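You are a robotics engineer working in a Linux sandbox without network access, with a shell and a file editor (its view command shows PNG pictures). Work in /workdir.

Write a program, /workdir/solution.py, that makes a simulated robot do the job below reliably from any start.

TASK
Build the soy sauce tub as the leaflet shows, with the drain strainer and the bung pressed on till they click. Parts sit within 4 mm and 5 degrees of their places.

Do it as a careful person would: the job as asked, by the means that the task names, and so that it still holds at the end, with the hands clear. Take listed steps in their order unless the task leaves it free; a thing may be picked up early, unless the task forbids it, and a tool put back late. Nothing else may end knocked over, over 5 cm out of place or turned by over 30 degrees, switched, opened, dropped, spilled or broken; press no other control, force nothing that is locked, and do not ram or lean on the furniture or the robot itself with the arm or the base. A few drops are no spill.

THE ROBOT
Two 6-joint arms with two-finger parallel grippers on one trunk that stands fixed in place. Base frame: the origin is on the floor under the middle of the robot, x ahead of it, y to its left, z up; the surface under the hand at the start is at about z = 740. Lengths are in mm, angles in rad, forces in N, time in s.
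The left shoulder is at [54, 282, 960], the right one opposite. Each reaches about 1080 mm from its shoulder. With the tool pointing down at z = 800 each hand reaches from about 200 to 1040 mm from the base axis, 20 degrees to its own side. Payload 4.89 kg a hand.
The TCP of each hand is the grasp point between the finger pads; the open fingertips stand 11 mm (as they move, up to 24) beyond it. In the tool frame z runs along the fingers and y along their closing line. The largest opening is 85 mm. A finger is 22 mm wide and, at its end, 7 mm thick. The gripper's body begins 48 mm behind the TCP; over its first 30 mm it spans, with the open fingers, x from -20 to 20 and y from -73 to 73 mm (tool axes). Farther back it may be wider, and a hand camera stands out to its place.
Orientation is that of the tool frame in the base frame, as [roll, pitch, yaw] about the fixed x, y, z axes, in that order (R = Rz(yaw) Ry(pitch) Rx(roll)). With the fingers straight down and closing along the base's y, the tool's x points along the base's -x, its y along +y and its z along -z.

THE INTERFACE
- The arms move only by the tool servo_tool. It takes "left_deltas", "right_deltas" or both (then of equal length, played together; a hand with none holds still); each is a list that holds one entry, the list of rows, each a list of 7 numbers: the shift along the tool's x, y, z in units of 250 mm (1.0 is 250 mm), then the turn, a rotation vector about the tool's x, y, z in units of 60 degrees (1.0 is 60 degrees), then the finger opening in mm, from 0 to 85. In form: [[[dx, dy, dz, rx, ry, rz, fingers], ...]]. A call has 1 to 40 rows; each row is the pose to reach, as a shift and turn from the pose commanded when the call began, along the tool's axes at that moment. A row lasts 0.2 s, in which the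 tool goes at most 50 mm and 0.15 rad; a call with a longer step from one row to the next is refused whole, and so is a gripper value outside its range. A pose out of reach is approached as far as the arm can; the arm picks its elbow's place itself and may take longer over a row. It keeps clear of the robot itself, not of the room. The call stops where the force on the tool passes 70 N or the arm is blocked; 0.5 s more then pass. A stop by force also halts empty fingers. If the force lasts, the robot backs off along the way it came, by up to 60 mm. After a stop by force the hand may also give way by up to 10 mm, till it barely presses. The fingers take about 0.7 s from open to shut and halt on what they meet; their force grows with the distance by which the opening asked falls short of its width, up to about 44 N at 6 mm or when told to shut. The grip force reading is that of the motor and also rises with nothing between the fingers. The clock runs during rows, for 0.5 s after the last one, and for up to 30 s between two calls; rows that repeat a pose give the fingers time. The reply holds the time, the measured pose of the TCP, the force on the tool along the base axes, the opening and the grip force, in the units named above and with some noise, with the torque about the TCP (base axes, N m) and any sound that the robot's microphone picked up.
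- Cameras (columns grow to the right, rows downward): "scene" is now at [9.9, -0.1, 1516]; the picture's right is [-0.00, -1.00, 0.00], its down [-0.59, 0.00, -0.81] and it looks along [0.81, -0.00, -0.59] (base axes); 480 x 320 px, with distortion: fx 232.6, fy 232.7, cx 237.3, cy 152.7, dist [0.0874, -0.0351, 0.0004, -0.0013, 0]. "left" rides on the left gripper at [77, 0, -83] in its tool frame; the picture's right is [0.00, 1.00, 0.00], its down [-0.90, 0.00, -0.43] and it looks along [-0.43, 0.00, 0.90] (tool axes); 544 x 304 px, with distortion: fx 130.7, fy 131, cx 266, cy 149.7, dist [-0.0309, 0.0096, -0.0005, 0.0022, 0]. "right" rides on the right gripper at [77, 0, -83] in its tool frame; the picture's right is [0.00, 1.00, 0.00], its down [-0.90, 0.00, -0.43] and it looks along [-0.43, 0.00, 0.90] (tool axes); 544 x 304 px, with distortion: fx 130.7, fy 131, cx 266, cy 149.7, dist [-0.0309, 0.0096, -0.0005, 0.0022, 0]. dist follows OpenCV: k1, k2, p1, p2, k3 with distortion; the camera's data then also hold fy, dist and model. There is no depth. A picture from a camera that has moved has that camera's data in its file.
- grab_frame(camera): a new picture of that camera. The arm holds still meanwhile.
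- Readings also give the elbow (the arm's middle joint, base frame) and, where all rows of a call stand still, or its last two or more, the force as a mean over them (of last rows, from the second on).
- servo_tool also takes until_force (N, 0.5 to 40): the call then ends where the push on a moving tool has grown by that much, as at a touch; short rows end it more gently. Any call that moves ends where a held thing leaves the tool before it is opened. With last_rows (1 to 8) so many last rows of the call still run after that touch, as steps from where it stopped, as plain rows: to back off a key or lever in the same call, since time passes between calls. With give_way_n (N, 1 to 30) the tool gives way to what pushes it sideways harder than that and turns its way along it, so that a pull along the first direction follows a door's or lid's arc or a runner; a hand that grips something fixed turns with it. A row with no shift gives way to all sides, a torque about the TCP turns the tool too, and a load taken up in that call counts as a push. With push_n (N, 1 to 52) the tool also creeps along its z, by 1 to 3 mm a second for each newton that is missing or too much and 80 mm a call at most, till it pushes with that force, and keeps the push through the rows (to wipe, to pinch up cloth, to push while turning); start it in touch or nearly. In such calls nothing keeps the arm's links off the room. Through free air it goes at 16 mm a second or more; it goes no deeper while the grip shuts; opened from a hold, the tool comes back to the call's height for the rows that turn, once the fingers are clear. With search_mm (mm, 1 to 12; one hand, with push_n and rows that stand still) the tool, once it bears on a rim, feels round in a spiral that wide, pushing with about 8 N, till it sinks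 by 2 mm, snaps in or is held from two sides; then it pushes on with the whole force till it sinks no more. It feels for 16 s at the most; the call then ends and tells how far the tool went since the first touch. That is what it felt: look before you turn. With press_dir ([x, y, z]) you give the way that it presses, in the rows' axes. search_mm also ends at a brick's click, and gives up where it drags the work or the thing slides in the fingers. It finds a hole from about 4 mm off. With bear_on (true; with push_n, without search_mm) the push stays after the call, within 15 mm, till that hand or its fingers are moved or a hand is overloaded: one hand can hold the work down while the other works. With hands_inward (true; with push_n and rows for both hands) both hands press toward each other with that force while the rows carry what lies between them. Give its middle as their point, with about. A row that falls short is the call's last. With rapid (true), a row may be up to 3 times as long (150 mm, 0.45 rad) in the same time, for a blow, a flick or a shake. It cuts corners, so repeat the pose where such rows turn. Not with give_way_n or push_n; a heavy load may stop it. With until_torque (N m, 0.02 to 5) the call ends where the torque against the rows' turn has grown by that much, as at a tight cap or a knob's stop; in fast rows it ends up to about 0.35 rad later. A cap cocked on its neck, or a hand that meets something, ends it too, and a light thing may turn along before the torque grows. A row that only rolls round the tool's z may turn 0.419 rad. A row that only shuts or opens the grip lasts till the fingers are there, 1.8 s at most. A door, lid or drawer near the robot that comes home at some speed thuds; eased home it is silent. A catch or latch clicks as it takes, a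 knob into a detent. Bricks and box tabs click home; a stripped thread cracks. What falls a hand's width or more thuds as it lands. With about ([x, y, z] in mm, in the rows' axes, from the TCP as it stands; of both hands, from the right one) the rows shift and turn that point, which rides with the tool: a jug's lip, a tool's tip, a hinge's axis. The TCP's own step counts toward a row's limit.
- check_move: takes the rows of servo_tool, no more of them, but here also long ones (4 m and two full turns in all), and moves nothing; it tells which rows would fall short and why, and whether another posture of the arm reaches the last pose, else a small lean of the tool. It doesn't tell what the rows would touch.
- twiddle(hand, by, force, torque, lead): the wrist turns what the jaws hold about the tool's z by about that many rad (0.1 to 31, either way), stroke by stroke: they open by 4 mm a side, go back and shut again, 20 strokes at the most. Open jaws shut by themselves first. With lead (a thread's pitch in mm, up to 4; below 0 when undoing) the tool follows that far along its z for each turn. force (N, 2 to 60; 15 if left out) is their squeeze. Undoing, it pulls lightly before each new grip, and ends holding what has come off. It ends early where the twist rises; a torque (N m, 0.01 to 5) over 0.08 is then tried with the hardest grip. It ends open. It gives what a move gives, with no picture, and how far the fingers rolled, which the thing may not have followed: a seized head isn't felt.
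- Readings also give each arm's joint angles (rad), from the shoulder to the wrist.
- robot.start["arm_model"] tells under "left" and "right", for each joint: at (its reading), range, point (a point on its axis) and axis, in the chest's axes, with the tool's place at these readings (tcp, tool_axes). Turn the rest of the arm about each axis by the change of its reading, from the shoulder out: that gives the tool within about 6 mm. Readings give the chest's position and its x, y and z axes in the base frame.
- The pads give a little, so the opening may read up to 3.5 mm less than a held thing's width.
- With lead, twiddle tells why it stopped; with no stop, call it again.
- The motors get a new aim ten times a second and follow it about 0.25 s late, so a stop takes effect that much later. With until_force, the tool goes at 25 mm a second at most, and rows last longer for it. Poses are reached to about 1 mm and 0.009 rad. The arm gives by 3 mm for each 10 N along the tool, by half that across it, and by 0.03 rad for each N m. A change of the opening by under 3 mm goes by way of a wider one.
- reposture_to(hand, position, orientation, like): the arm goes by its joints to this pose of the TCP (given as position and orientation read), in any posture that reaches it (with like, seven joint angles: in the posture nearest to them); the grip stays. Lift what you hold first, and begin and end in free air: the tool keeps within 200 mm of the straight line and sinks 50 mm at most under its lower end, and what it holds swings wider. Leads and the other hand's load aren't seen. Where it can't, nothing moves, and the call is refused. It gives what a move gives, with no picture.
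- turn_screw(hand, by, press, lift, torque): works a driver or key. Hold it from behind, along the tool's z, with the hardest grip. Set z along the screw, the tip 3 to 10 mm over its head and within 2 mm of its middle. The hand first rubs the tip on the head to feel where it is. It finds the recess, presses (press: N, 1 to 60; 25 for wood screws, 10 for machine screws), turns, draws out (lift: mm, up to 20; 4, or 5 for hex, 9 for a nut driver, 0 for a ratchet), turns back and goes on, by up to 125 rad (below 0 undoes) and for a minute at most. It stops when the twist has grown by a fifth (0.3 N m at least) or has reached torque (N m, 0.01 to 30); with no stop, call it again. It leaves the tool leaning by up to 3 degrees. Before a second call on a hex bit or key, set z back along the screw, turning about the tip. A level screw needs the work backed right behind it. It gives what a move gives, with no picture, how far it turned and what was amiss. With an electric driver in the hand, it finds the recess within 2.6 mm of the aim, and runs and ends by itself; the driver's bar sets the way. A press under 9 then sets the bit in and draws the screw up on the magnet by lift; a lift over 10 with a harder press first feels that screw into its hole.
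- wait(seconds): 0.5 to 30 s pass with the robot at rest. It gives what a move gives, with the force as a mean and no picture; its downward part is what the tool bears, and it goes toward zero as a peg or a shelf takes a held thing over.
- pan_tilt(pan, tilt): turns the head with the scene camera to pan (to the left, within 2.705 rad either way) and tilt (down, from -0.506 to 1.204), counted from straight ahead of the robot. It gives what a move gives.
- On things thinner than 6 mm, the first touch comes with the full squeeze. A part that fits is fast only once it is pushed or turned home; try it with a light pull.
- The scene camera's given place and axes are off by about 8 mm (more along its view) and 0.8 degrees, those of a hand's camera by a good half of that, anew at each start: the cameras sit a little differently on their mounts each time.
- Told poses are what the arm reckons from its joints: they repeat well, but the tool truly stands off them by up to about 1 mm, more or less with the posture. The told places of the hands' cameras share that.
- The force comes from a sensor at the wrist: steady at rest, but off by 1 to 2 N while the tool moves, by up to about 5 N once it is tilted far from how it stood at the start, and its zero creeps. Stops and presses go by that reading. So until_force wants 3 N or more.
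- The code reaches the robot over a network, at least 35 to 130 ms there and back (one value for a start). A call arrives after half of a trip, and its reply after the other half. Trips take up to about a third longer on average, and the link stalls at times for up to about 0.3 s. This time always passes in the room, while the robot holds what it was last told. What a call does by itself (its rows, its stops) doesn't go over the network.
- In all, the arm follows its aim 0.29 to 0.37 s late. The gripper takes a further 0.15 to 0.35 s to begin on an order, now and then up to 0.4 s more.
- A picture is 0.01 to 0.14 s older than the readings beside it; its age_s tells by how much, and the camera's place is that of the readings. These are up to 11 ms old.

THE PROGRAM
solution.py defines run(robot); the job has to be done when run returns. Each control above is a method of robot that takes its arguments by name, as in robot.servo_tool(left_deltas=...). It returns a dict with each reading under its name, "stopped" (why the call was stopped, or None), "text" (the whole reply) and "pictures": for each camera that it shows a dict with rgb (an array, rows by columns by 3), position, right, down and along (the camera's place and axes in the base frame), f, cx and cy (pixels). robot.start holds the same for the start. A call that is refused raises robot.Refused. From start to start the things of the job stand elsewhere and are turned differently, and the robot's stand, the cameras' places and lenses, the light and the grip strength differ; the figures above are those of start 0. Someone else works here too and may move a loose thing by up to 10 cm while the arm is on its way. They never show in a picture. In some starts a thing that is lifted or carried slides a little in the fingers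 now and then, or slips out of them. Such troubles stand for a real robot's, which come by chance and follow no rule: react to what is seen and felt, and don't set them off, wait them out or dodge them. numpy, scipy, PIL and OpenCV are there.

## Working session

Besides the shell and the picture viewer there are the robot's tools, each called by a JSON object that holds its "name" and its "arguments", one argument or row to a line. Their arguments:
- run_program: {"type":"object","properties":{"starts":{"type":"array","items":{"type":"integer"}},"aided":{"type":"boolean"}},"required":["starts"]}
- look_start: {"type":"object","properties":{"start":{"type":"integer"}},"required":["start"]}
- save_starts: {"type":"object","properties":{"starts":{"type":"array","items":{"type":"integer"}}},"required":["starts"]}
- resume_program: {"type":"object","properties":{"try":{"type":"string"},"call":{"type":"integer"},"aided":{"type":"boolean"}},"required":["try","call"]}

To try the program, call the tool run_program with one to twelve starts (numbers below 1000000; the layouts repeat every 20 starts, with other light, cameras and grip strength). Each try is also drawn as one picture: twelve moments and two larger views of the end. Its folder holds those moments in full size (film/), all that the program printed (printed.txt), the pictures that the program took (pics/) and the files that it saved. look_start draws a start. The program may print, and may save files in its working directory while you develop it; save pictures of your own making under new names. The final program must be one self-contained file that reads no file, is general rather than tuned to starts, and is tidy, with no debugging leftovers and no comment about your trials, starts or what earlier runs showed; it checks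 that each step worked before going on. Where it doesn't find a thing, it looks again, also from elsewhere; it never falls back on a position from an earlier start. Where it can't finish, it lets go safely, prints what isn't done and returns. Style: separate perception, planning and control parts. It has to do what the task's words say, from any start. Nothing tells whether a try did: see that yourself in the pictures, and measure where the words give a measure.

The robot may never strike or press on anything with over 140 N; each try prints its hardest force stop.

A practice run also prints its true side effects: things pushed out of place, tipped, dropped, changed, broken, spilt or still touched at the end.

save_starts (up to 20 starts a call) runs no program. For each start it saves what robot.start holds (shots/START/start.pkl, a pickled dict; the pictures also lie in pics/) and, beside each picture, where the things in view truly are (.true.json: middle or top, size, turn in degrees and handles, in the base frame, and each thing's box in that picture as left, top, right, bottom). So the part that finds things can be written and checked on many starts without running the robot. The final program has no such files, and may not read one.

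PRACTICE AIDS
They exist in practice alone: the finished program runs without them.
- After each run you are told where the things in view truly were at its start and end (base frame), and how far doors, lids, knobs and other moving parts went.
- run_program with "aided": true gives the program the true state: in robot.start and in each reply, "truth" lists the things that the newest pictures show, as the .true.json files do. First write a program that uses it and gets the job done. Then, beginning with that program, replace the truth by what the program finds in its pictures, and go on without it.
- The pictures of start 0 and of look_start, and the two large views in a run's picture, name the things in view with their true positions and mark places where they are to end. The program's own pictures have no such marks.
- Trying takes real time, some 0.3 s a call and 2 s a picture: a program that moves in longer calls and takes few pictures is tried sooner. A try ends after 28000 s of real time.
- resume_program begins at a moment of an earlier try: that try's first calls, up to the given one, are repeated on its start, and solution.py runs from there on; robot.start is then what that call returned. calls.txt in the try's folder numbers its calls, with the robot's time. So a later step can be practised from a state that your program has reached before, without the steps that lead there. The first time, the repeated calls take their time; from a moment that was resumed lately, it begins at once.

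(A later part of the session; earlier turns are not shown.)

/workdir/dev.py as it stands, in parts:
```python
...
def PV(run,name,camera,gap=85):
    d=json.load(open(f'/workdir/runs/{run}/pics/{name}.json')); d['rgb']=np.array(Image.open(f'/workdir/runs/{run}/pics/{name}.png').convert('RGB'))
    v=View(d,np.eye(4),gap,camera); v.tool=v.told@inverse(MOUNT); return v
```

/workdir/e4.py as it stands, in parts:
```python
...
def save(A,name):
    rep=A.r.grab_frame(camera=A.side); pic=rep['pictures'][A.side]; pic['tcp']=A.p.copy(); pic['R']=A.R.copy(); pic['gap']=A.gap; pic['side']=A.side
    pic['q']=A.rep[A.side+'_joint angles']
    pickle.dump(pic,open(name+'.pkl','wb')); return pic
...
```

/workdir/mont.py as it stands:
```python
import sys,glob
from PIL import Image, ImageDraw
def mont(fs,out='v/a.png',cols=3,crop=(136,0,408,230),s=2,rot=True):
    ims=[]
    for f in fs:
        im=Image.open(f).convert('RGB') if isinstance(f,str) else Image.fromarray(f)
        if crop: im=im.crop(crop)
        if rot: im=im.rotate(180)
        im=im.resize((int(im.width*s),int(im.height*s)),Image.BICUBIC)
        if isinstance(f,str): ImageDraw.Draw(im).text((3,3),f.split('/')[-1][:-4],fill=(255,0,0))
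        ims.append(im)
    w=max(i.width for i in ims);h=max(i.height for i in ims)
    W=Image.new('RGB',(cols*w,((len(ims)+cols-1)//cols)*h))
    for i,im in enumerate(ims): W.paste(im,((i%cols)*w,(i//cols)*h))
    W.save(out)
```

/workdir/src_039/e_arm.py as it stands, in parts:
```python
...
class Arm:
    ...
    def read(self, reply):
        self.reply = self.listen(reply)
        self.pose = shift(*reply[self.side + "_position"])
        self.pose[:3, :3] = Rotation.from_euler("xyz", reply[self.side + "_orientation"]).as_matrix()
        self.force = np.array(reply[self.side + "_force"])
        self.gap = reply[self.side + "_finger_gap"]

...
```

{"name": "run_program", "arguments": {
  "starts": [78,79,80,81,82,83,84,85,86,87]
}}

```text
start 78: the program ran to its end; ended at 961 s after 475 calls; force stops 0; side effects: none; picture: runs/039_start78/film.png
truly, at the start (base frame, mm): tub bottom middle [805.0, -52.0, 780.0], turned -96.0 degrees; stave middle [820.0, 355.0, 812.0], turned -90.0 degrees; stave middle [820.0, 307.0, 812.0], turned -90.0 degrees; stave middle [820.0, 259.0, 812.0], turned -90.0 degrees; stave middle [820.0, 211.0, 812.0], turned -90.0 degrees; stave middle [820.0, 163.0, 812.0], turned -90.0 degrees; stave middle [820.0, 115.0, 812.0], turned -90.0 degrees; stave middle [915.0, 355.0, 812.0], turned -90.0 degrees; stave middle [915.0, 307.0, 812.0], turned -90.0 degrees; stave middle [915.0, 259.0, 812.0], turned -90.0 degrees; stave middle [915.0, 211.0, 812.0], turned -90.0 degrees; stave middle [915.0, 163.0, 812.0], turned -90.0 degrees; stave middle [915.0, 115.0, 812.0], turned -90.0 degrees; broad hoop middle [871.0, -263.0, 763.0], turned -90.0 degrees; narrow hoop middle [701.0, -263.0, 758.0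], turned -90.0 degrees; drip dish middle [738.0, 135.0, 757.0], turned -90.0 degrees
truly, at the end (base frame, mm): tub bottom middle [805.0, -52.0, 780.0], turned -96.0 degrees; stave middle [802.0, -109.0, 860.0], turned 145.0 degrees; stave middle [780.0, -83.0, 860.0], turned 114.0 degrees; stave middle [788.0, -17.0, 860.0], turned 54.0 degrees; stave middle [814.0, 4.0, 860.0], turned 24.0 degrees; stave middle [847.0, 10.0, 860.0], turned -6.0 degrees; stave middle [775.0, -48.0, 860.0], turned 84.0 degrees; broad hoop middle [840.0, -55.0, 825.0], turned -66.0 degrees; narrow hoop middle [841.0, -55.0, 902.0], turned -76.0 degrees; drip dish middle [716.0, -42.0, 763.0], turned -96.0 degrees; wooden tap middle [748.0, -45.0, 783.0], turned -98.0 degrees; tap key middle [737.0, -44.0, 793.0], turned -96.0 degrees; tub lid middle [841.0, -55.0, 932.0], turned 84.0 degrees; bung middle [841.0, -55.0, 933.0], turned -68.0 degrees; hoop board middle [788.0, -325.0, 754.0], turned -90.0 degrees
The stave slipped out of the hand; looking again.
The lid isn't seen where it was; looking again.
The lid didn't go in and is put back; looking again.
The tub is built.

start 79: the program ran to its end; ended at 663 s after 329 calls; force stops 0; side effects: none; picture: runs/039_start79/film.png
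truly, at the start (base frame, mm): tub bottom middle [821.0, -58.0, 780.0], turned -91.0 degrees; stave middle [820.0, 355.0, 812.0], turned -90.0 degrees; stave middle [820.0, 307.0, 812.0], turned -90.0 degrees; stave middle [820.0, 259.0, 812.0], turned -90.0 degrees; stave middle [820.0, 211.0, 812.0], turned -90.0 degrees; stave middle [820.0, 163.0, 812.0], turned -90.0 degrees; stave middle [820.0, 115.0, 812.0], turned -90.0 degrees; stave middle [915.0, 355.0, 812.0], turned -90.0 degrees; stave middle [915.0, 307.0, 812.0], turned -90.0 degrees; stave middle [915.0, 259.0, 812.0], turned -90.0 degrees; stave middle [915.0, 211.0, 812.0], turned -90.0 degrees; stave middle [915.0, 163.0, 812.0], turned -90.0 degrees; stave middle [915.0, 115.0, 812.0], turned -90.0 degrees; broad hoop middle [871.0, -263.0, 763.0], turned -90.0 degrees; narrow hoop middle [701.0, -263.0, 758.0], turned -90.0 degrees; drip dish middle [738.0, 135.0, 757.0], turned -90.0 degrees
truly, at the end (base frame, mm): tub bottom middle [821.0, -58.0, 780.0], turned -91.0 degrees; stave middle [823.0, -114.0, 860.0], turned 149.0 degrees; stave middle [800.0, -90.0, 860.0], turned 119.0 degrees; stave middle [792.0, -57.0, 860.0], turned 88.0 degrees; stave middle [802.0, -24.0, 860.0], turned 59.0 degrees; stave middle [826.0, -1.0, 860.0], turned 29.0 degrees; stave middle [891.0, -2.0, 860.0], turned -31.0 degrees; stave middle [859.0, 7.0, 860.0], turned -1.0 degrees; broad hoop middle [858.0, -60.0, 825.0], turned -61.0 degrees; narrow hoop middle [857.0, -57.0, 902.0], turned -76.0 degrees; drip dish middle [732.0, -56.0, 763.0], turned -91.0 degrees; wooden tap middle [763.0, -56.0, 783.0], turned -91.0 degrees; tap key middle [752.0, -57.0, 793.0], turned -91.0 degrees; tub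 lid middle [858.0, -58.0, 932.0], turned -92.0 degrees; bung middle [858.0, -58.0, 933.0], turned -79.0 degrees; hoop board middle [788.0, -325.0, 754.0], turned -90.0 degrees
The tub is built.

start 80: the program ran to its end; ended at 676 s after 343 calls; force stops 0; side effects: none; picture: runs/039_start80/film.png
truly, at the start (base frame, mm): tub bottom middle [836.0, -36.0, 780.0], turned -81.0 degrees; stave middle [819.0, 354.0, 812.0], turned -90.0 degrees; stave middle [819.0, 306.0, 812.0], turned -90.0 degrees; stave middle [819.0, 258.0, 812.0], turned -90.0 degrees; stave middle [819.0, 210.0, 812.0], turned -90.0 degrees; stave middle [818.0, 162.0, 812.0], turned -90.0 degrees; stave middle [818.0, 114.0, 812.0], turned -90.0 degrees; stave middle [914.0, 354.0, 812.0], turned -90.0 degrees; stave middle [914.0, 306.0, 812.0], turned -90.0 degrees; stave middle [914.0, 258.0, 812.0], turned -90.0 degrees; stave middle [914.0, 210.0, 812.0], turned -90.0 degrees; stave middle [913.0, 162.0, 812.0], turned -90.0 degrees; stave middle [913.0, 114.0, 812.0], turned -90.0 degrees; broad hoop middle [868.0, -255.0, 763.0], turned -89.0 degrees; narrow hoop middle [698.0, -259.0, 758.0], turned -89.0 degrees; drip dish middle [736.0, 134.0, 757.0], turned -90.0 degrees
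truly, at the end (base frame, mm): tub bottom middle [836.0, -36.0, 780.0], turned -81.0 degrees; stave middle [820.0, -72.0, 860.0], turned 129.0 degrees; stave middle [847.0, -92.0, 860.0], turned 158.0 degrees; stave middle [807.0, -41.0, 860.0], turned 99.0 degrees; stave middle [810.0, -7.0, 860.0], turned 69.0 degrees; stave middle [830.0, 21.0, 860.0], turned 40.0 degrees; stave middle [895.0, 31.0, 860.0], turned -21.0 degrees; stave middle [861.0, 34.0, 860.0], turned 9.0 degrees; broad hoop middle [873.0, -30.0, 825.0], turned -34.0 degrees; narrow hoop middle [871.0, -30.0, 902.0], turned -84.0 degrees; drip dish middle [747.0, -50.0, 763.0], turned -81.0 degrees; wooden tap middle [780.0, -45.0, 783.0], turned -81.0 degrees; tap key middle [769.0, -47.0, 793.0], turned -81.0 degrees; tub lid middle [872.0, -31.0, 932.0], turned -82.0 degrees; bung middle [871.0, -31.0, 933.0], turned -95.0 degrees; hoop board middle [786.0, -319.0, 754.0], turned -89.0 degrees
The tub is built.

start 81: the program ran to its end; ended at 810 s after 420 calls; force stops 0; side effects: none; picture: runs/039_start81/film.png
truly, at the start (base frame, mm): tub bottom middle [809.0, -21.0, 780.0], turned -92.0 degrees; stave middle [820.0, 355.0, 812.0], turned -90.0 degrees; stave middle [820.0, 307.0, 812.0], turned -90.0 degrees; stave middle [820.0, 259.0, 812.0], turned -90.0 degrees; stave middle [820.0, 211.0, 812.0], turned -90.0 degrees; stave middle [820.0, 163.0, 812.0], turned -90.0 degrees; stave middle [820.0, 115.0, 812.0], turned -90.0 degrees; stave middle [915.0, 355.0, 812.0], turned -90.0 degrees; stave middle [915.0, 307.0, 812.0], turned -90.0 degrees; stave middle [915.0, 259.0, 812.0], turned -90.0 degrees; stave middle [915.0, 211.0, 812.0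], turned -90.0 degrees; stave middle [915.0, 163.0, 812.0], turned -90.0 degrees; stave middle [915.0, 115.0, 812.0], turned -90.0 degrees; broad hoop middle [871.0, -263.0, 763.0], turned -90.0 degrees; narrow hoop middle [701.0, -263.0, 758.0], turned -90.0 degrees; drip dish middle [738.0, 135.0, 757.0], turned -90.0 degrees
truly, at the end (base frame, mm): tub bottom middle [809.0, -22.0, 780.0], turned -92.0 degrees; stave middle [811.0, -79.0, 860.0], turned 148.0 degrees; stave middle [787.0, -54.0, 860.0], turned 118.0 degrees; stave middle [779.0, -21.0, 860.0], turned 89.0 degrees; stave middle [789.0, 12.0, 860.0], turned 59.0 degrees; stave middle [813.0, 35.0, 860.0], turned 29.0 degrees; broad hoop middle [843.0, -23.0, 825.0], turned -62.0 degrees; narrow hoop middle [845.0, -23.0, 902.0], turned -75.0 degrees; drip dish middle [720.0, -20.0, 763.0], turned -91.0 degrees; wooden tap middle [752.0, -21.0, 783.0], turned -91.0 degrees; tap key middle [740.0, -21.0, 793.0], turned -92.0 degrees; tub lid middle [846.0, -21.0, 932.0], turned -92.0 degrees; bung middle [846.0, -21.0, 933.0], turned -92.0 degrees; hoop board middle [788.0, -325.0, 754.0], turned -90.0 degrees
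The stave slipped out of the hand; looking again.
The stave is laid down for a better grip; looking again.
The tub is built.

start 82: the program ran to its end; ended at 700 s after 360 calls; force stops 0; side effects: none; picture: runs/039_start82/film.png
truly, at the start (base frame, mm): tub bottom middle [824.0, -30.0, 780.0], turned -95.0 degrees; stave middle [820.0, 355.0, 812.0], turned -90.0 degrees; stave middle [820.0, 307.0, 812.0], turned -90.0 degrees; stave middle [820.0, 259.0, 812.0], turned -90.0 degrees; stave middle [820.0, 211.0, 812.0], turned -90.0 degrees; stave middle [820.0, 163.0, 812.0], turned -90.0 degrees; stave middle [820.0, 115.0, 812.0], turned -90.0 degrees; stave middle [915.0, 355.0, 812.0], turned -90.0 degrees; stave middle [915.0, 307.0, 812.0], turned -90.0 degrees; stave middle [915.0, 259.0, 812.0], turned -90.0 degrees; stave middle [915.0, 211.0, 812.0], turned -90.0 degrees; stave middle [915.0, 163.0, 812.0], turned -90.0 degrees; stave middle [915.0, 115.0, 812.0], turned -90.0 degrees; broad hoop middle [871.0, -263.0, 763.0], turned -90.0 degrees; narrow hoop middle [701.0, -263.0, 758.0], turned -90.0 degrees; drip dish middle [738.0, 135.0, 757.0], turned -90.0 degrees
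truly, at the end (base frame, mm): tub bottom middle [824.0, -30.0, 780.0], turned -95.0 degrees; stave middle [822.0, -86.0, 860.0], turned 145.0 degrees; stave middle [801.0, -61.0, 860.0], turned 115.0 degrees; stave middle [795.0, -27.0, 860.0], turned 84.0 degrees; stave middle [807.0, 5.0, 860.0], turned 55.0 degrees; stave middle [833.0, 27.0, 860.0], turned 25.0 degrees; broad hoop middle [861.0, -33.0, 825.0], turned -39.0 degrees; narrow hoop middle [859.0, -32.0, 902.0], turned -65.0 degrees; drip dish middle [735.0, -21.0, 763.0], turned -95.0 degrees; wooden tap middle [767.0, -24.0, 783.0], turned -96.0 degrees; tap key middle [756.0, -22.0, 793.0], turned -95.0 degrees; tub lid middle [861.0, -31.0, 932.0], turned -96.0 degrees; bung middle [861.0, -31.0, 933.0], turned -102.0 degrees; hoop board middle [788.0, -325.0, 754.0], turned -90.0 degrees
The bung isn't seen where it was; looking again.
The tub is built.

start 83: the program ran to its end; ended at 668 s after 353 calls; force stops 0; side effects: none; picture: runs/039_start83/film.png
truly, at the start (base frame, mm): tub bottom middle [805.0, -55.0, 780.0], turned -99.0 degrees; stave middle [820.0, 355.0, 812.0], turned -90.0 degrees; stave middle [820.0, 307.0, 812.0], turned -90.0 degrees; stave middle [820.0, 259.0, 812.0], turned -90.0 degrees; stave middle [820.0, 211.0, 812.0], turned -90.0 degrees; stave middle [820.0, 163.0, 812.0], turned -90.0 degrees; stave middle [820.0, 115.0, 812.0], turned -90.0 degrees; stave middle [915.0, 355.0, 812.0], turned -90.0 degrees; stave middle [915.0, 307.0, 812.0], turned -90.0 degrees; stave middle [915.0, 259.0, 812.0], turned -90.0 degrees; stave middle [915.0, 211.0, 812.0], turned -90.0 degrees; stave middle [915.0, 163.0, 812.0],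 turned -90.0 degrees; stave middle [915.0, 115.0, 812.0], turned -90.0 degrees; broad hoop middle [871.0, -263.0, 763.0], turned -90.0 degrees; narrow hoop middle [701.0, -263.0, 758.0], turned -90.0 degrees; drip dish middle [738.0, 135.0, 757.0], turned -90.0 degrees
truly, at the end (base frame, mm): tub bottom middle [805.0, -56.0, 780.0], turned -99.0 degrees; stave middle [799.0, -112.0, 860.0], turned 141.0 degrees; stave middle [779.0, -85.0, 860.0], turned 111.0 degrees; stave middle [776.0, -51.0, 860.0], turned 81.0 degrees; stave middle [790.0, -20.0, 860.0], turned 51.0 degrees; stave middle [818.0, 0.0, 860.0], turned 21.0 degrees; stave middle [852.0, 3.0, 860.0], turned -9.0 degrees; broad hoop middle [842.0, -62.0, 825.0], turned -69.0 degrees; narrow hoop middle [841.0, -61.0, 902.0], turned -83.0 degrees; drip dish middle [717.0, -41.0, 763.0], turned -98.0 degrees; wooden tap middle [748.0, -46.0, 783.0], turned -100.0 degrees; tap key middle [737.0, -45.0, 793.0], turned -99.0 degrees; tub lid middle [843.0, -61.0, 932.0], turned -99.0 degrees; bung middle [843.0, -61.0, 933.0], turned -68.0 degrees; hoop board middle [788.0, -325.0, 754.0], turned -90.0 degrees
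The lid isn't seen where it was; looking again.
The tub is built.

start 84: the program ran to its end; ended at 844 s after 415 calls; force stops 0; side effects: none; picture: runs/039_start84/film.png
truly, at the start (base frame, mm): tub bottom middle [832.0, -32.0, 780.0], turned -92.0 degrees; stave middle [820.0, 355.0, 812.0], turned -90.0 degrees; stave middle [820.0, 307.0, 812.0], turned -90.0 degrees; stave middle [820.0, 259.0, 812.0], turned -90.0 degrees; stave middle [820.0, 211.0, 812.0], turned -90.0 degrees; stave middle [820.0, 163.0, 812.0], turned -90.0 degrees; stave middle [820.0, 115.0, 812.0], turned -90.0 degrees; stave middle [915.0, 355.0, 812.0], turned -90.0 degrees; stave middle [915.0, 307.0, 812.0], turned -90.0 degrees; stave middle [915.0, 259.0, 812.0], turned -90.0 degrees; stave middle [915.0, 211.0, 812.0], turned -90.0 degrees; stave middle [915.0, 163.0, 812.0], turned -90.0 degrees; stave middle [915.0, 115.0, 812.0], turned -90.0 degrees; broad hoop middle [867.0, -256.0, 763.0], turned -90.0 degrees; narrow hoop middle [697.0, -257.0, 758.0], turned -90.0 degrees; drip dish middle [738.0, 135.0, 757.0], turned -90.0 degrees
truly, at the end (base frame, mm): tub bottom middle [832.0, -33.0, 780.0], turned -92.0 degrees; stave middle [833.0, -90.0, 860.0], turned 148.0 degrees; stave middle [810.0, -65.0, 860.0], turned 118.0 degrees; stave middle [802.0, -32.0, 860.0], turned 89.0 degrees; stave middle [811.0, 1.0, 860.0], turned 59.0 degrees; stave middle [836.0, 24.0, 860.0], turned 27.0 degrees; stave middle [869.0, 32.0, 860.0], turned -2.0 degrees; broad hoop middle [867.0, -33.0, 825.0], turned -32.0 degrees; narrow hoop middle [867.0, -33.0, 902.0], turned -76.0 degrees; drip dish middle [743.0, -30.0, 763.0], turned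 -85.0 degrees; wooden tap middle [775.0, -30.0, 783.0], turned -93.0 degrees; tap key middle [764.0, -30.0, 793.0], turned -92.0 degrees; tub lid middle [867.0, -35.0, 932.0], turned 88.0 degrees; bung middle [867.0, -35.0, 933.0], turned -60.0 degrees; hoop board middle [785.0, -318.0, 754.0], turned -90.0 degrees
The drip dish doesn't sit on its place; looking again.
The spigot key isn't seen where it was; looking again.
The lid isn't seen where it was; looking again.
The tub is built.

start 85: the program ran to its end; ended at 687 s after 351 calls; force stops 0; side effects: none; picture: runs/039_start85/film.png
truly, at the start (base frame, mm): tub bottom middle [813.0, -32.0, 780.0], turned -90.0 degrees; stave middle [820.0, 355.0, 812.0], turned -90.0 degrees; stave middle [820.0, 307.0, 812.0], turned -90.0 degrees; stave middle [820.0, 259.0, 812.0], turned -90.0 degrees; stave middle [820.0, 211.0, 812.0], turned -90.0 degrees; stave middle [820.0, 163.0, 812.0], turned -90.0 degrees; stave middle [820.0, 115.0, 812.0], turned -90.0 degrees; stave middle [915.0, 355.0, 812.0], turned -90.0 degrees; stave middle [915.0, 307.0, 812.0], turned -90.0 degrees; stave middle [915.0, 259.0, 812.0], turned -90.0 degrees; stave middle [915.0, 211.0, 812.0], turned -90.0 degrees; stave middle [915.0, 163.0, 812.0], turned -90.0 degrees; stave middle [915.0, 115.0, 812.0], turned -90.0 degrees; broad hoop middle [871.0, -263.0, 763.0], turned -90.0 degrees; narrow hoop middle [701.0, -263.0, 758.0], turned -90.0 degrees; drip dish middle [738.0, 135.0, 757.0], turned -90.0 degrees
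truly, at the end (base frame, mm): tub bottom middle [813.0, -32.0, 780.0], turned -90.0 degrees; stave middle [817.0, -89.0, 860.0], turned 151.0 degrees; stave middle [792.0, -65.0, 860.0], turned 122.0 degrees; stave middle [784.0, -32.0, 860.0], turned 89.0 degrees; stave middle [792.0, 1.0, 860.0], turned 60.0 degrees; stave middle [817.0, 25.0, 860.0], turned 30.0 degrees; stave middle [850.0, 34.0, 860.0], turned 0.0 degrees; broad hoop middle [849.0, -30.0, 825.0], turned -69.0 degrees; narrow hoop middle [849.0, -33.0, 902.0], turned -76.0 degrees; drip dish middle [724.0, -31.0, 763.0], turned -88.0 degrees; wooden tap middle [757.0, -32.0, 783.0], turned -90.0 degrees; tap key middle [745.0, -31.0, 793.0], turned -90.0 degrees; tub lid middle [850.0, -31.0, 931.0], turned -90.0 degrees; bung middle [850.0, -31.0, 933.0], turned -86.0 degrees; hoop board middle [788.0, -325.0, 754.0], turned -90.0 degrees
The broad hoop isn't seen where it was; looking again.
The tub is built.

start 86: the program ran to its end; ended at 677 s after 334 calls; force stops 0; side effects: none; picture: runs/039_start86/film.png
truly, at the start (base frame, mm): tub bottom middle [827.0, -51.0, 780.0], turned -82.0 degrees; stave middle [820.0, 355.0, 812.0], turned -90.0 degrees; stave middle [820.0, 307.0, 812.0], turned -90.0 degrees; stave middle [820.0, 259.0, 812.0], turned -90.0 degrees; stave middle [820.0, 211.0, 812.0], turned -90.0 degrees; stave middle [820.0, 163.0, 812.0], turned -90.0 degrees; stave middle [820.0, 115.0, 812.0], turned -90.0 degrees; stave middle [915.0, 355.0, 812.0], turned -90.0 degrees; stave middle [915.0, 307.0, 812.0], turned -90.0 degrees; stave middle [915.0, 259.0, 812.0], turned -90.0 degrees; stave middle [915.0, 211.0, 812.0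], turned -90.0 degrees; stave middle [915.0, 163.0, 812.0], turned -90.0 degrees; stave middle [915.0, 115.0, 812.0], turned -90.0 degrees; broad hoop middle [872.0, -262.0, 763.0], turned -91.0 degrees; narrow hoop middle [702.0, -260.0, 758.0], turned -91.0 degrees; drip dish middle [738.0, 135.0, 757.0], turned -90.0 degrees
truly, at the end (base frame, mm): tub bottom middle [828.0, -50.0, 780.0], turned -82.0 degrees; stave middle [838.0, -106.0, 860.0], turned 158.0 degrees; stave middle [811.0, -85.0, 860.0], turned 128.0 degrees; stave middle [798.0, -54.0, 860.0], turned 98.0 degrees; stave middle [803.0, -21.0, 860.0], turned 67.0 degrees; stave middle [824.0, 6.0, 860.0], turned 38.0 degrees; stave middle [888.0, 15.0, 860.0], turned -22.0 degrees; stave middle [854.0, 19.0, 860.0], turned 8.0 degrees; broad hoop middle [864.0, -47.0, 825.0], turned -54.0 degrees; narrow hoop middle [863.0, -45.0, 902.0], turned -82.0 degrees; drip dish middle [739.0, -62.0, 763.0], turned -82.0 degrees; wooden tap middle [770.0, -58.0, 783.0], turned -82.0 degrees; tap key middle [759.0, -60.0, 793.0], turned -82.0 degrees; tub lid middle [864.0, -45.0, 932.0], turned -83.0 degrees; bung middle [864.0, -45.0, 933.0], turned -82.0 degrees; hoop board middle [788.0, -323.0, 754.0], turned -91.0 degrees
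The tub is built.

start 87: the program ran to its end; ended at 806 s after 403 calls; force stops 0; side effects: none; picture: runs/039_start87/film.png
truly, at the start (base frame, mm): tub bottom middle [838.0, -63.0, 780.0], turned -96.0 degrees; stave middle [820.0, 355.0, 812.0], turned -90.0 degrees; stave middle [820.0, 307.0, 812.0], turned -90.0 degrees; stave middle [820.0, 259.0, 812.0], turned -90.0 degrees; stave middle [820.0, 211.0, 812.0], turned -90.0 degrees; stave middle [820.0, 163.0, 812.0], turned -90.0 degrees; stave middle [820.0, 115.0, 812.0], turned -90.0 degrees; stave middle [915.0, 355.0, 812.0], turned -90.0 degrees; stave middle [915.0, 307.0, 812.0], turned -90.0 degrees; stave middle [915.0, 259.0, 812.0], turned -90.0 degrees; stave middle [915.0, 211.0, 812.0], turned -90.0 degrees; stave middle [915.0, 163.0, 812.0], turned -90.0 degrees; stave middle [915.0, 115.0, 812.0], turned -90.0 degrees; broad hoop middle [871.0, -263.0, 763.0], turned -90.0 degrees; narrow hoop middle [701.0, -263.0, 758.0], turned -90.0 degrees; drip dish middle [738.0, 135.0, 757.0], turned -90.0 degrees
truly, at the end (base frame, mm): tub bottom middle [838.0, -63.0, 780.0], turned -96.0 degrees; stave middle [835.0, -120.0, 860.0], turned 143.0 degrees; stave middle [814.0, -94.0, 860.0], turned 114.0 degrees; stave middle [809.0, -60.0, 860.0], turned 83.0 degrees; stave middle [822.0, -28.0, 860.0], turned 54.0 degrees; stave middle [881.0, -1.0, 860.0], turned -6.0 degrees; stave middle [848.0, -7.0, 860.0], turned 24.0 degrees; broad hoop middle [875.0, -68.0, 825.0], turned -38.0 degrees; narrow hoop middle [874.0, -67.0, 902.0], turned -84.0 degrees; drip dish middle [750.0, -54.0, 763.0], turned -96.0 degrees; wooden tap middle [781.0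, -58.0, 783.0], turned -95.0 degrees; tap key middle [769.0, -57.0, 793.0], turned -97.0 degrees; tub lid middle [875.0, -65.0, 932.0], turned -96.0 degrees; bung middle [875.0, -65.0, 933.0], turned -97.0 degrees; hoop board middle [788.0, -325.0, 754.0], turned -90.0 degrees
The stave slipped out of the hand; looking again.
The stave is laid down for a better grip; looking again.
The tub is built.
```

```bash
cd /workdir; cmp solution.py final_039.py.txt && cmp solution.py runs/039_start78/solution.py && echo same; cat > x/end.py <<'E'
import glob, numpy as np
from PIL import Image, ImageDraw
W=Image.new('RGB',(1500,1360))
for k,s in enumerate(range(78,88)):
    im=Image.open(sorted(glob.glob(f'runs/039_start{s}/film/*.png'))[-1]).convert('RGB'); w,h=im.size
    im=im.crop((w*.22,h*.17,w*.80,h*.76)).resize((500,340),Image.LANCZOS); ImageDraw.Draw(im).text((4,4),str(s),fill=(255,0,0)); W.paste(im,(k%3*500,k//3*340))
W.save('v/a.png')
# tub(x,y,yaw), broad, narrow, lid(x,y,yaw), bung, dish, tap(x,y,yaw), key(x,y,yaw)
D={78:((805,-52,-96),(840,-55),(841,-55),(841,-55,84),(841,-55),(716,-42),(748,-45,-98),(737,-44,-96)),
79:((821,-58,-91),(858,-60),(857,-57),(858,-58,-92),(858,-58),(732,-56),(763,-56,-91),(752,-57,-91)),
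80:((836,-36,-81),(873,-30),(871,-30),(872,-31,-82),(871,-31),(747,-50),(780,-45,-81),(769,-47,-81)),
81:((809,-22,-92),(843,-23),(845,-23),(846,-21,-92),(846,-21),(720,-20),(752,-21,-91),(740,-21,-92)),
82:((824,-30,-95),(861,-33),(859,-32),(861,-31,-96),(861,-31),(735,-21),(767,-24,-96),(756,-22,-95)),
83:((805,-56,-99),(842,-62),(841,-61),(843,-61,-99),(843,-61),(717,-41),(748,-46,-100),(737,-45,-99)),
84:((832,-33,-92),(867,-33),(867,-33),(867,-35,88),(867,-35),(743,-30),(775,-30,-93),(764,-30,-92)),
85:((813,-32,-90),(849,-30),(849,-33),(850,-31,-90),(850,-31),(724,-31),(757,-32,-90),(745,-31,-90)),
86:((828,-50,-82),(864,-47),(863,-45),(864,-45,-83),(864,-45),(739,-62),(770,-58,-82),(759,-60,-82)),
87:((838,-63,-96),(875,-68),(874,-67),(875,-65,-96),(875,-65),(750,-54),(781,-58,-95),(769,-57,-97))}
for s,(t,*P) in D.items():
    a=np.radians(t[2]+90); u=np.array([np.cos(a),np.sin(a)]); c=np.array(t[:2])+36*u
    print(s,[round(float(np.linalg.norm(p[:2]-(c+o*u))),1) for p,o in zip(map(np.array,P),(0,0,0,0,-124.7,-92.5,-103))],[(p[2]-t[2]+90)%180-90 for p in P if len(p)>2])
E
python x/end.py
```

```text
same
78 [1.1, 0.8, 0.8, 0.8, 1.1, 1.4, 1.7] [0, -2, 0]
79 [1.7, 1.6, 1.2, 1.2, 0.6, 1.8, 2.0] [-1, 0, 0]
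80 [1.5, 0.7, 0.8, 0.8, 1.4, 0.3, 1.0] [-1, 0, 0]
81 [2.0, 0.3, 2.5, 2.5, 1.2, 1.1, 2.4] [0, 1, 0]
82 [1.1, 1.4, 2.4, 2.4, 1.4, 1.3, 2.5] [-1, -1, 0]
83 [1.5, 0.8, 2.5, 2.5, 1.2, 1.7, 1.9] [0, -1, 0]
84 [1.6, 1.6, 1.2, 1.2, 0.4, 1.2, 1.2] [0, -1, 0]
85 [2.0, 1.0, 1.4, 1.4, 1.0, 0.5, 1.4] [0, 0, 0]
86 [2.0, 0.6, 0.4, 0.4, 1.2, 2.1, 2.7] [-1, 0, 0]
87 [1.7, 0.3, 2.1, 2.1, 0.3, 1.2, 2.6] [0, 1, -1]
```

View /workdir/v/a.png

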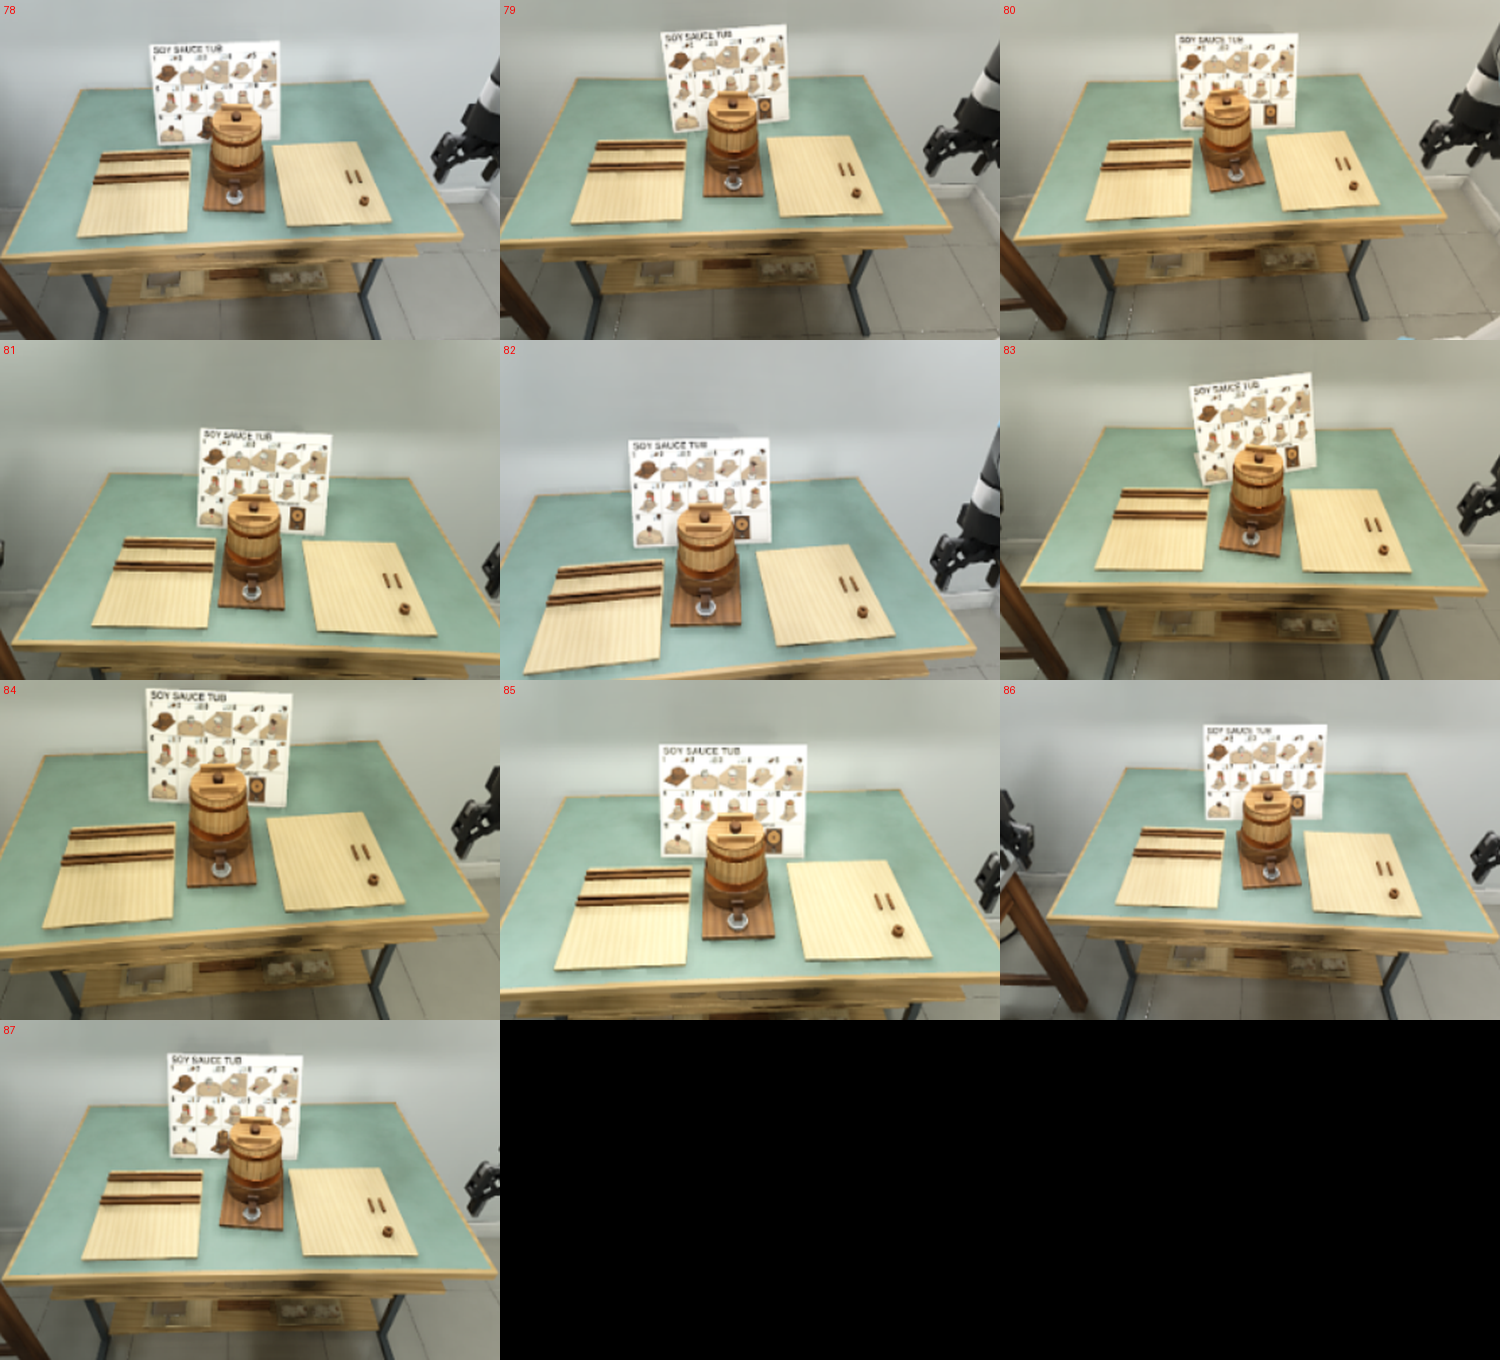

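```bash
cd /workdir; ls runs/039_start78/pics/*.png | wc -l; python - <<'E'
import json,glob,os
fs=sorted(glob.glob('runs/039_start78/pics/*.json'))
for f in fs[-36:]:
    d=json.load(open(f)); print(os.path.basename(f),[round(x) for x in d['position']],[round(x,2) for x in d['along']])
E
tail -130 runs/039_start78/calls.txt | awk '{printf "%s:%s:%s ",$1,$2,substr($4,1,1)}'
```

```text
115
379_left.json [788, 35, 1036] [-0.06, -0.5, -0.86]
385_right.json [759, -263, 901] [0.3, 0.3, -0.9]
390_right.json [742, -98, 1081] [0.15, 0.4, -0.9]
395_right.json [741, -97, 1063] [0.15, 0.4, -0.9]
398_right.json [598, -292, 886] [0.22, 0.38, -0.9]
403_right.json [745, -100, 1079] [0.15, 0.4, -0.91]
408_right.json [745, -100, 1056] [0.16, 0.4, -0.9]
411_left.json [659, 404, 874] [-0.0, -0.71, -0.7]
414_left.json [701, 295, 991] [0.43, 0.01, -0.9]
416_left.json [590, 216, 991] [0.43, -0.05, -0.9]
418_left.json [592, 376, 991] [0.42, 0.07, -0.9]
421_left.json [741, 385, 991] [0.42, 0.06, -0.9]
423_left.json [740, 206, 990] [0.43, -0.05, -0.9]
425_left.json [555, 306, 871] [0.81, -0.05, -0.58]
427_left.json [690, 227, 931] [0.07, 0.39, -0.92]
430_left.json [685, 379, 926] [0.09, -0.45, -0.89]
432_left.json [743, 390, 890] [0.0, -0.58, -0.81]
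437_left.json [674, -70, 1042] [0.57, -0.06, -0.82]
446_left.json [674, -68, 1044] [0.58, -0.05, -0.81]
454_left.json [671, -62, 1046] [0.55, -0.06, -0.83]
463_left.json [681, -60, 1049] [0.52, -0.06, -0.85]
471_left.json [677, -61, 1050] [0.51, -0.06, -0.86]
473_left.json [744, 380, 895] [-0.01, -0.49, -0.87]
483_right.json [738, -90, 1115] [0.48, 0.15, -0.86]
485_right.json [654, -154, 1114] [0.42, 0.09, -0.9]
487_right.json [654, 6, 1115] [0.39, 0.18, -0.9]
489_right.json [724, -33, 1103] [0.59, 0.26, -0.76]
491_right.json [774, -175, 1113] [0.5, 0.09, -0.86]
494_left.json [743, 188, 873] [0.0, 0.72, -0.7]
500_left.json [807, 57, 1028] [-0.07, -0.71, -0.7]
505_left.json [812, 55, 1039] [-0.08, -0.71, -0.7]
508_left.json [631, 268, 872] [0.22, -0.68, -0.7]
513_left.json [774, 28, 1032] [0.45, -0.55, -0.7]
519_left.json [774, 28, 1040] [0.45, -0.55, -0.71]
522_right.json [716, -98, 1009] [0.78, 0.28, -0.57]
524_right.json [612, -95, 870] [0.75, 0.33, -0.57]
346:680.9:g 347:683.9:s 348:685.6:s 349:686.8:s 350:688.5:s 351:688.5:g 352:692.1:s 353:692.1:g 354:694.3:s 355:695.7:s 356:697.6:s 357:702.1:s 358:702.1:g 359:705.1:s 360:706.6:s 361:708.0:s 362:709.4:s 363:709.5:g 364:713.1:s 365:716.6:s 366:716.6:g 367:719.2:w 368:723.3:s 369:723.3:g 370:725.0:s 371:725.1:g 372:726.9:s 373:727.0:g 374:728.9:s 375:728.9:g 376:731.0:s 377:731.0:g 378:736.4:s 379:736.4:g 380:740.1:s 381:740.1:g 382:744.9:s 383:747.0:s 384:747.0:g 385:751.2:s 386:751.2:g 387:753.5:s 388:755.1:s 389:757.0:s 390:762.1:s 391:762.2:g 392:763.5:s 393:764.9:s 394:766.2:s 395:783.5:s 396:784.8:s 397:786.1:s 398:787.5:s 399:787.6:g 400:788.9:s 401:790.1:s 402:791.5:s 403:808.7:s 404:809.9:s 405:811.3:s 406:812.7:s 407:812.8:g 408:814.3:s 409:815.6:s 410:817.0:s 411:834.2:s 412:835.4:s 413:836.7:s 414:838.1:s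 415:838.1:g 416:839.7:s 417:841.0:s 418:842.3:s 419:859.5:s 420:860.8:s 421:862.1:s 422:863.5:s 423:863.6:g 424:868.8:s 425:868.9:g 426:870.1:s 427:872.1:s 428:873.3:s 429:874.9:s 430:876.4:s 431:878.9:w 432:883.0:s 433:886.3:s 434:886.3:g 435:888.0:s 436:888.1:g 437:889.9:s 438:890.0:g 439:891.5:s 440:891.5:g 441:894.2:s 442:894.3:g 443:899.7:s 444:903.4:s 445:903.4:g 446:905.6:s 447:907.3:s 448:909.1:s 449:914.9:s 450:917.3:s 451:917.4:g 452:918.7:s 453:920.5:s 454:922.0:s 455:923.4:s 456:923.5:g 457:927.6:s 458:927.6:g 459:929.8:s 460:931.5:s 461:933.3:s 462:938.2:s 463:938.3:g 464:939.6:s 465:941.6:s 466:943.4:s 467:944.8:s 468:946.3:s 469:946.3:g 470:950.1:s 471:954.2:s 472:954.3:g 473:957.8:s 474:957.8:g 475:961.1:s 
```

```bash
cd /workdir; python - <<'E'
from PIL import Image, ImageDraw
names=['411_left','425_left','432_left','437_left','446_left','463_left','473_left','494_left','500_left']
W=Image.new('RGB',(1500,1200))
for k,n in enumerate(names):
    im=Image.open(f'runs/039_start78/pics/{n}.png').convert('RGB').rotate(180).crop((122,20,422,260)).resize((500,400),Image.LANCZOS)
    ImageDraw.Draw(im).text((4,4),n,fill=(255,0,0)); W.paste(im,(k%3*500,k//3*400))
W.save('v/a.png')
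E
```

```text
(no output)
```

View /workdir/v/a.png

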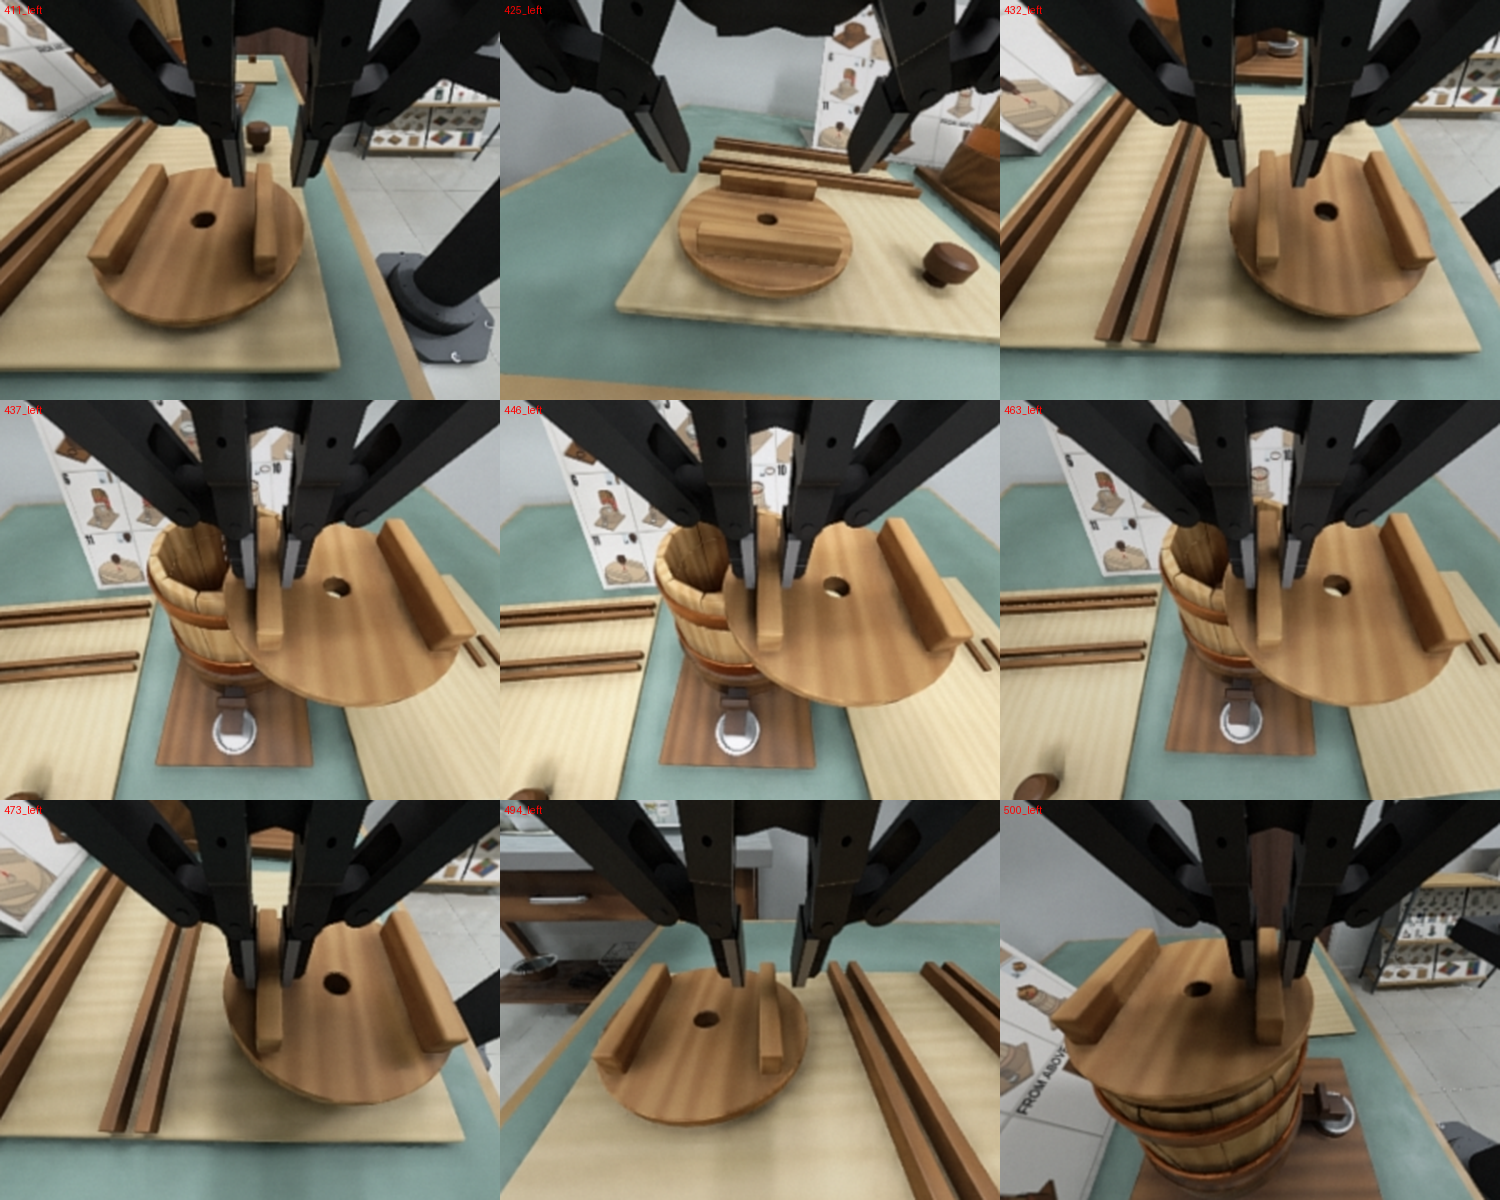

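```bash
cd /workdir; ls runs/039_start78/pics/*.png | head -24 | xargs -n1 basename | tr '\n' ' '; cat > x/f78.py <<'E'
import sys; sys.path.insert(0,'/workdir'); __name__='x'
exec(open('/workdir/sim.py').read())
from dev import PV, overlay, show, truetub
import dev
np.set_printoptions(precision=1,suppress=True,linewidth=170)
note=print
run='039_start78'
names=sorted(os.path.basename(f)[:-4] for f in glob.glob(f'runs/{run}/pics/*_left.png'))
print(names[:12])
E
python x/f78.py; sed -n 1,40p sim.py
```

```text
000_left.png 000_right.png 000_scene.png 003_right.png 006_right.png 008_right.png 011_right.png 013_right.png 016_right.png 018_right.png 022_left.png 024_left.png 027_left.png 029_left.png 031_left.png 034_left.png 036_left.png 039_left.png 043_right.png 050_right.png 056_right.png 060_left.png 066_left.png 073_left.png ['000_left', '022_left', '024_left', '027_left', '029_left', '031_left', '034_left', '036_left', '039_left', '060_left', '066_left', '073_left']
"""planning check with a kinematic robot and true positions"""
import os,sys,time,json; sys.path.insert(0,'/workdir'); from fake import Fake
import glob
for f in sorted(glob.glob('/workdir/src/[a-z]_*.py')): exec(compile(open(f).read(),f,'exec'))
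LOG=[]
note=lambda *a:LOG.append(a); keep_view=checkpoint=note_truth=sabotage=lambda *a:None; fit_shape=lambda s,v,p,*a,**k:Fit(p,1)
examine=lambda k,p,*a:Fit(p,1); examine_held=examine; Bench.check=Bench.sits=Job.has_clicked=lambda *a:True; Arm.look=lambda s:None
_pc=plan_step
def plan_step(*a):
    global CUR,SLOW; t=time.time(); CUR=_pc(*a); SLOW=max(SLOW,time.time()-t); return CUR
_sf=Arm.set_fingers
def sf(s,o): _sf(s,o); s.gap=max(o,CUR.grip.width)
Arm.set_fingers=sf; Job.check_hold=lambda *a:None
_seat=Job.seat
def seat(s,c):
    r=_seat(s,c); c.arm.move(c.stations(s.bench)[2]); return r
Job.seat=seat
_fs=Job.press
Job.press=lambda s,*a:_fs(s,*a) or True
Job.inspect=lambda s:None
def oracle(st):
    t=json.load(open(f'/workdir/shots/{st}/pics/000_scene.true.json'))['things'][0]
    tub=upright(*t['centre'][:2],740,t['yaw']+90)@shift(36); tray=upright(788,235,740)
    T=[Thing(TUB,tub),Thing(STAVE_TRAY,tray),Thing(HOOP_TRAY,upright(788,-325,740)),Thing(STRAINER,upright(903.7,-413.3,750)),Thing(DISH,upright(738,135,750)),Thing(SPIGOT,upright(788.3,-381.3,768.2,90)),Thing(KEY,upright(688,-410,768)),
       Thing(BROAD_HOOP,upright(871,-263,750)),Thing(NARROW_HOOP,upright(701,-263,750)),Thing(LID,upright(698.6,294.8,757)),Thing(BUNG,upright(663,165,764))]
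    return T+[Thing(STAVE,p,STAVE_TRAY) for p in rack_places(tray)]
if __name__=='__main__':
  for st in map(int,sys.argv[1:]):
    T=oracle(st); tub=T[0].pose
    def survey(s): s.bench.things=T
    Job.survey=survey; r=Fake(st); LOG.clear(); SLOW=0; t0=time.process_time(); run(r)
    print(st,tub[:2,3],'%.0f'%heading(tub),'notouch',sum(l[0]=='NO TOUCH' for l in LOG),'sim %.0f cpu %.0f slowest %.1f'%(r.t,time.process_time()-t0,SLOW),' '.join('%s%.0f'%(l[2][0],l[4])+('(%d%d)'%(l[3][0]>860,round((l[3][1]-115)/48)) if 'stave' in l[1] else '') for l in LOG if l[0]=='=='))
```

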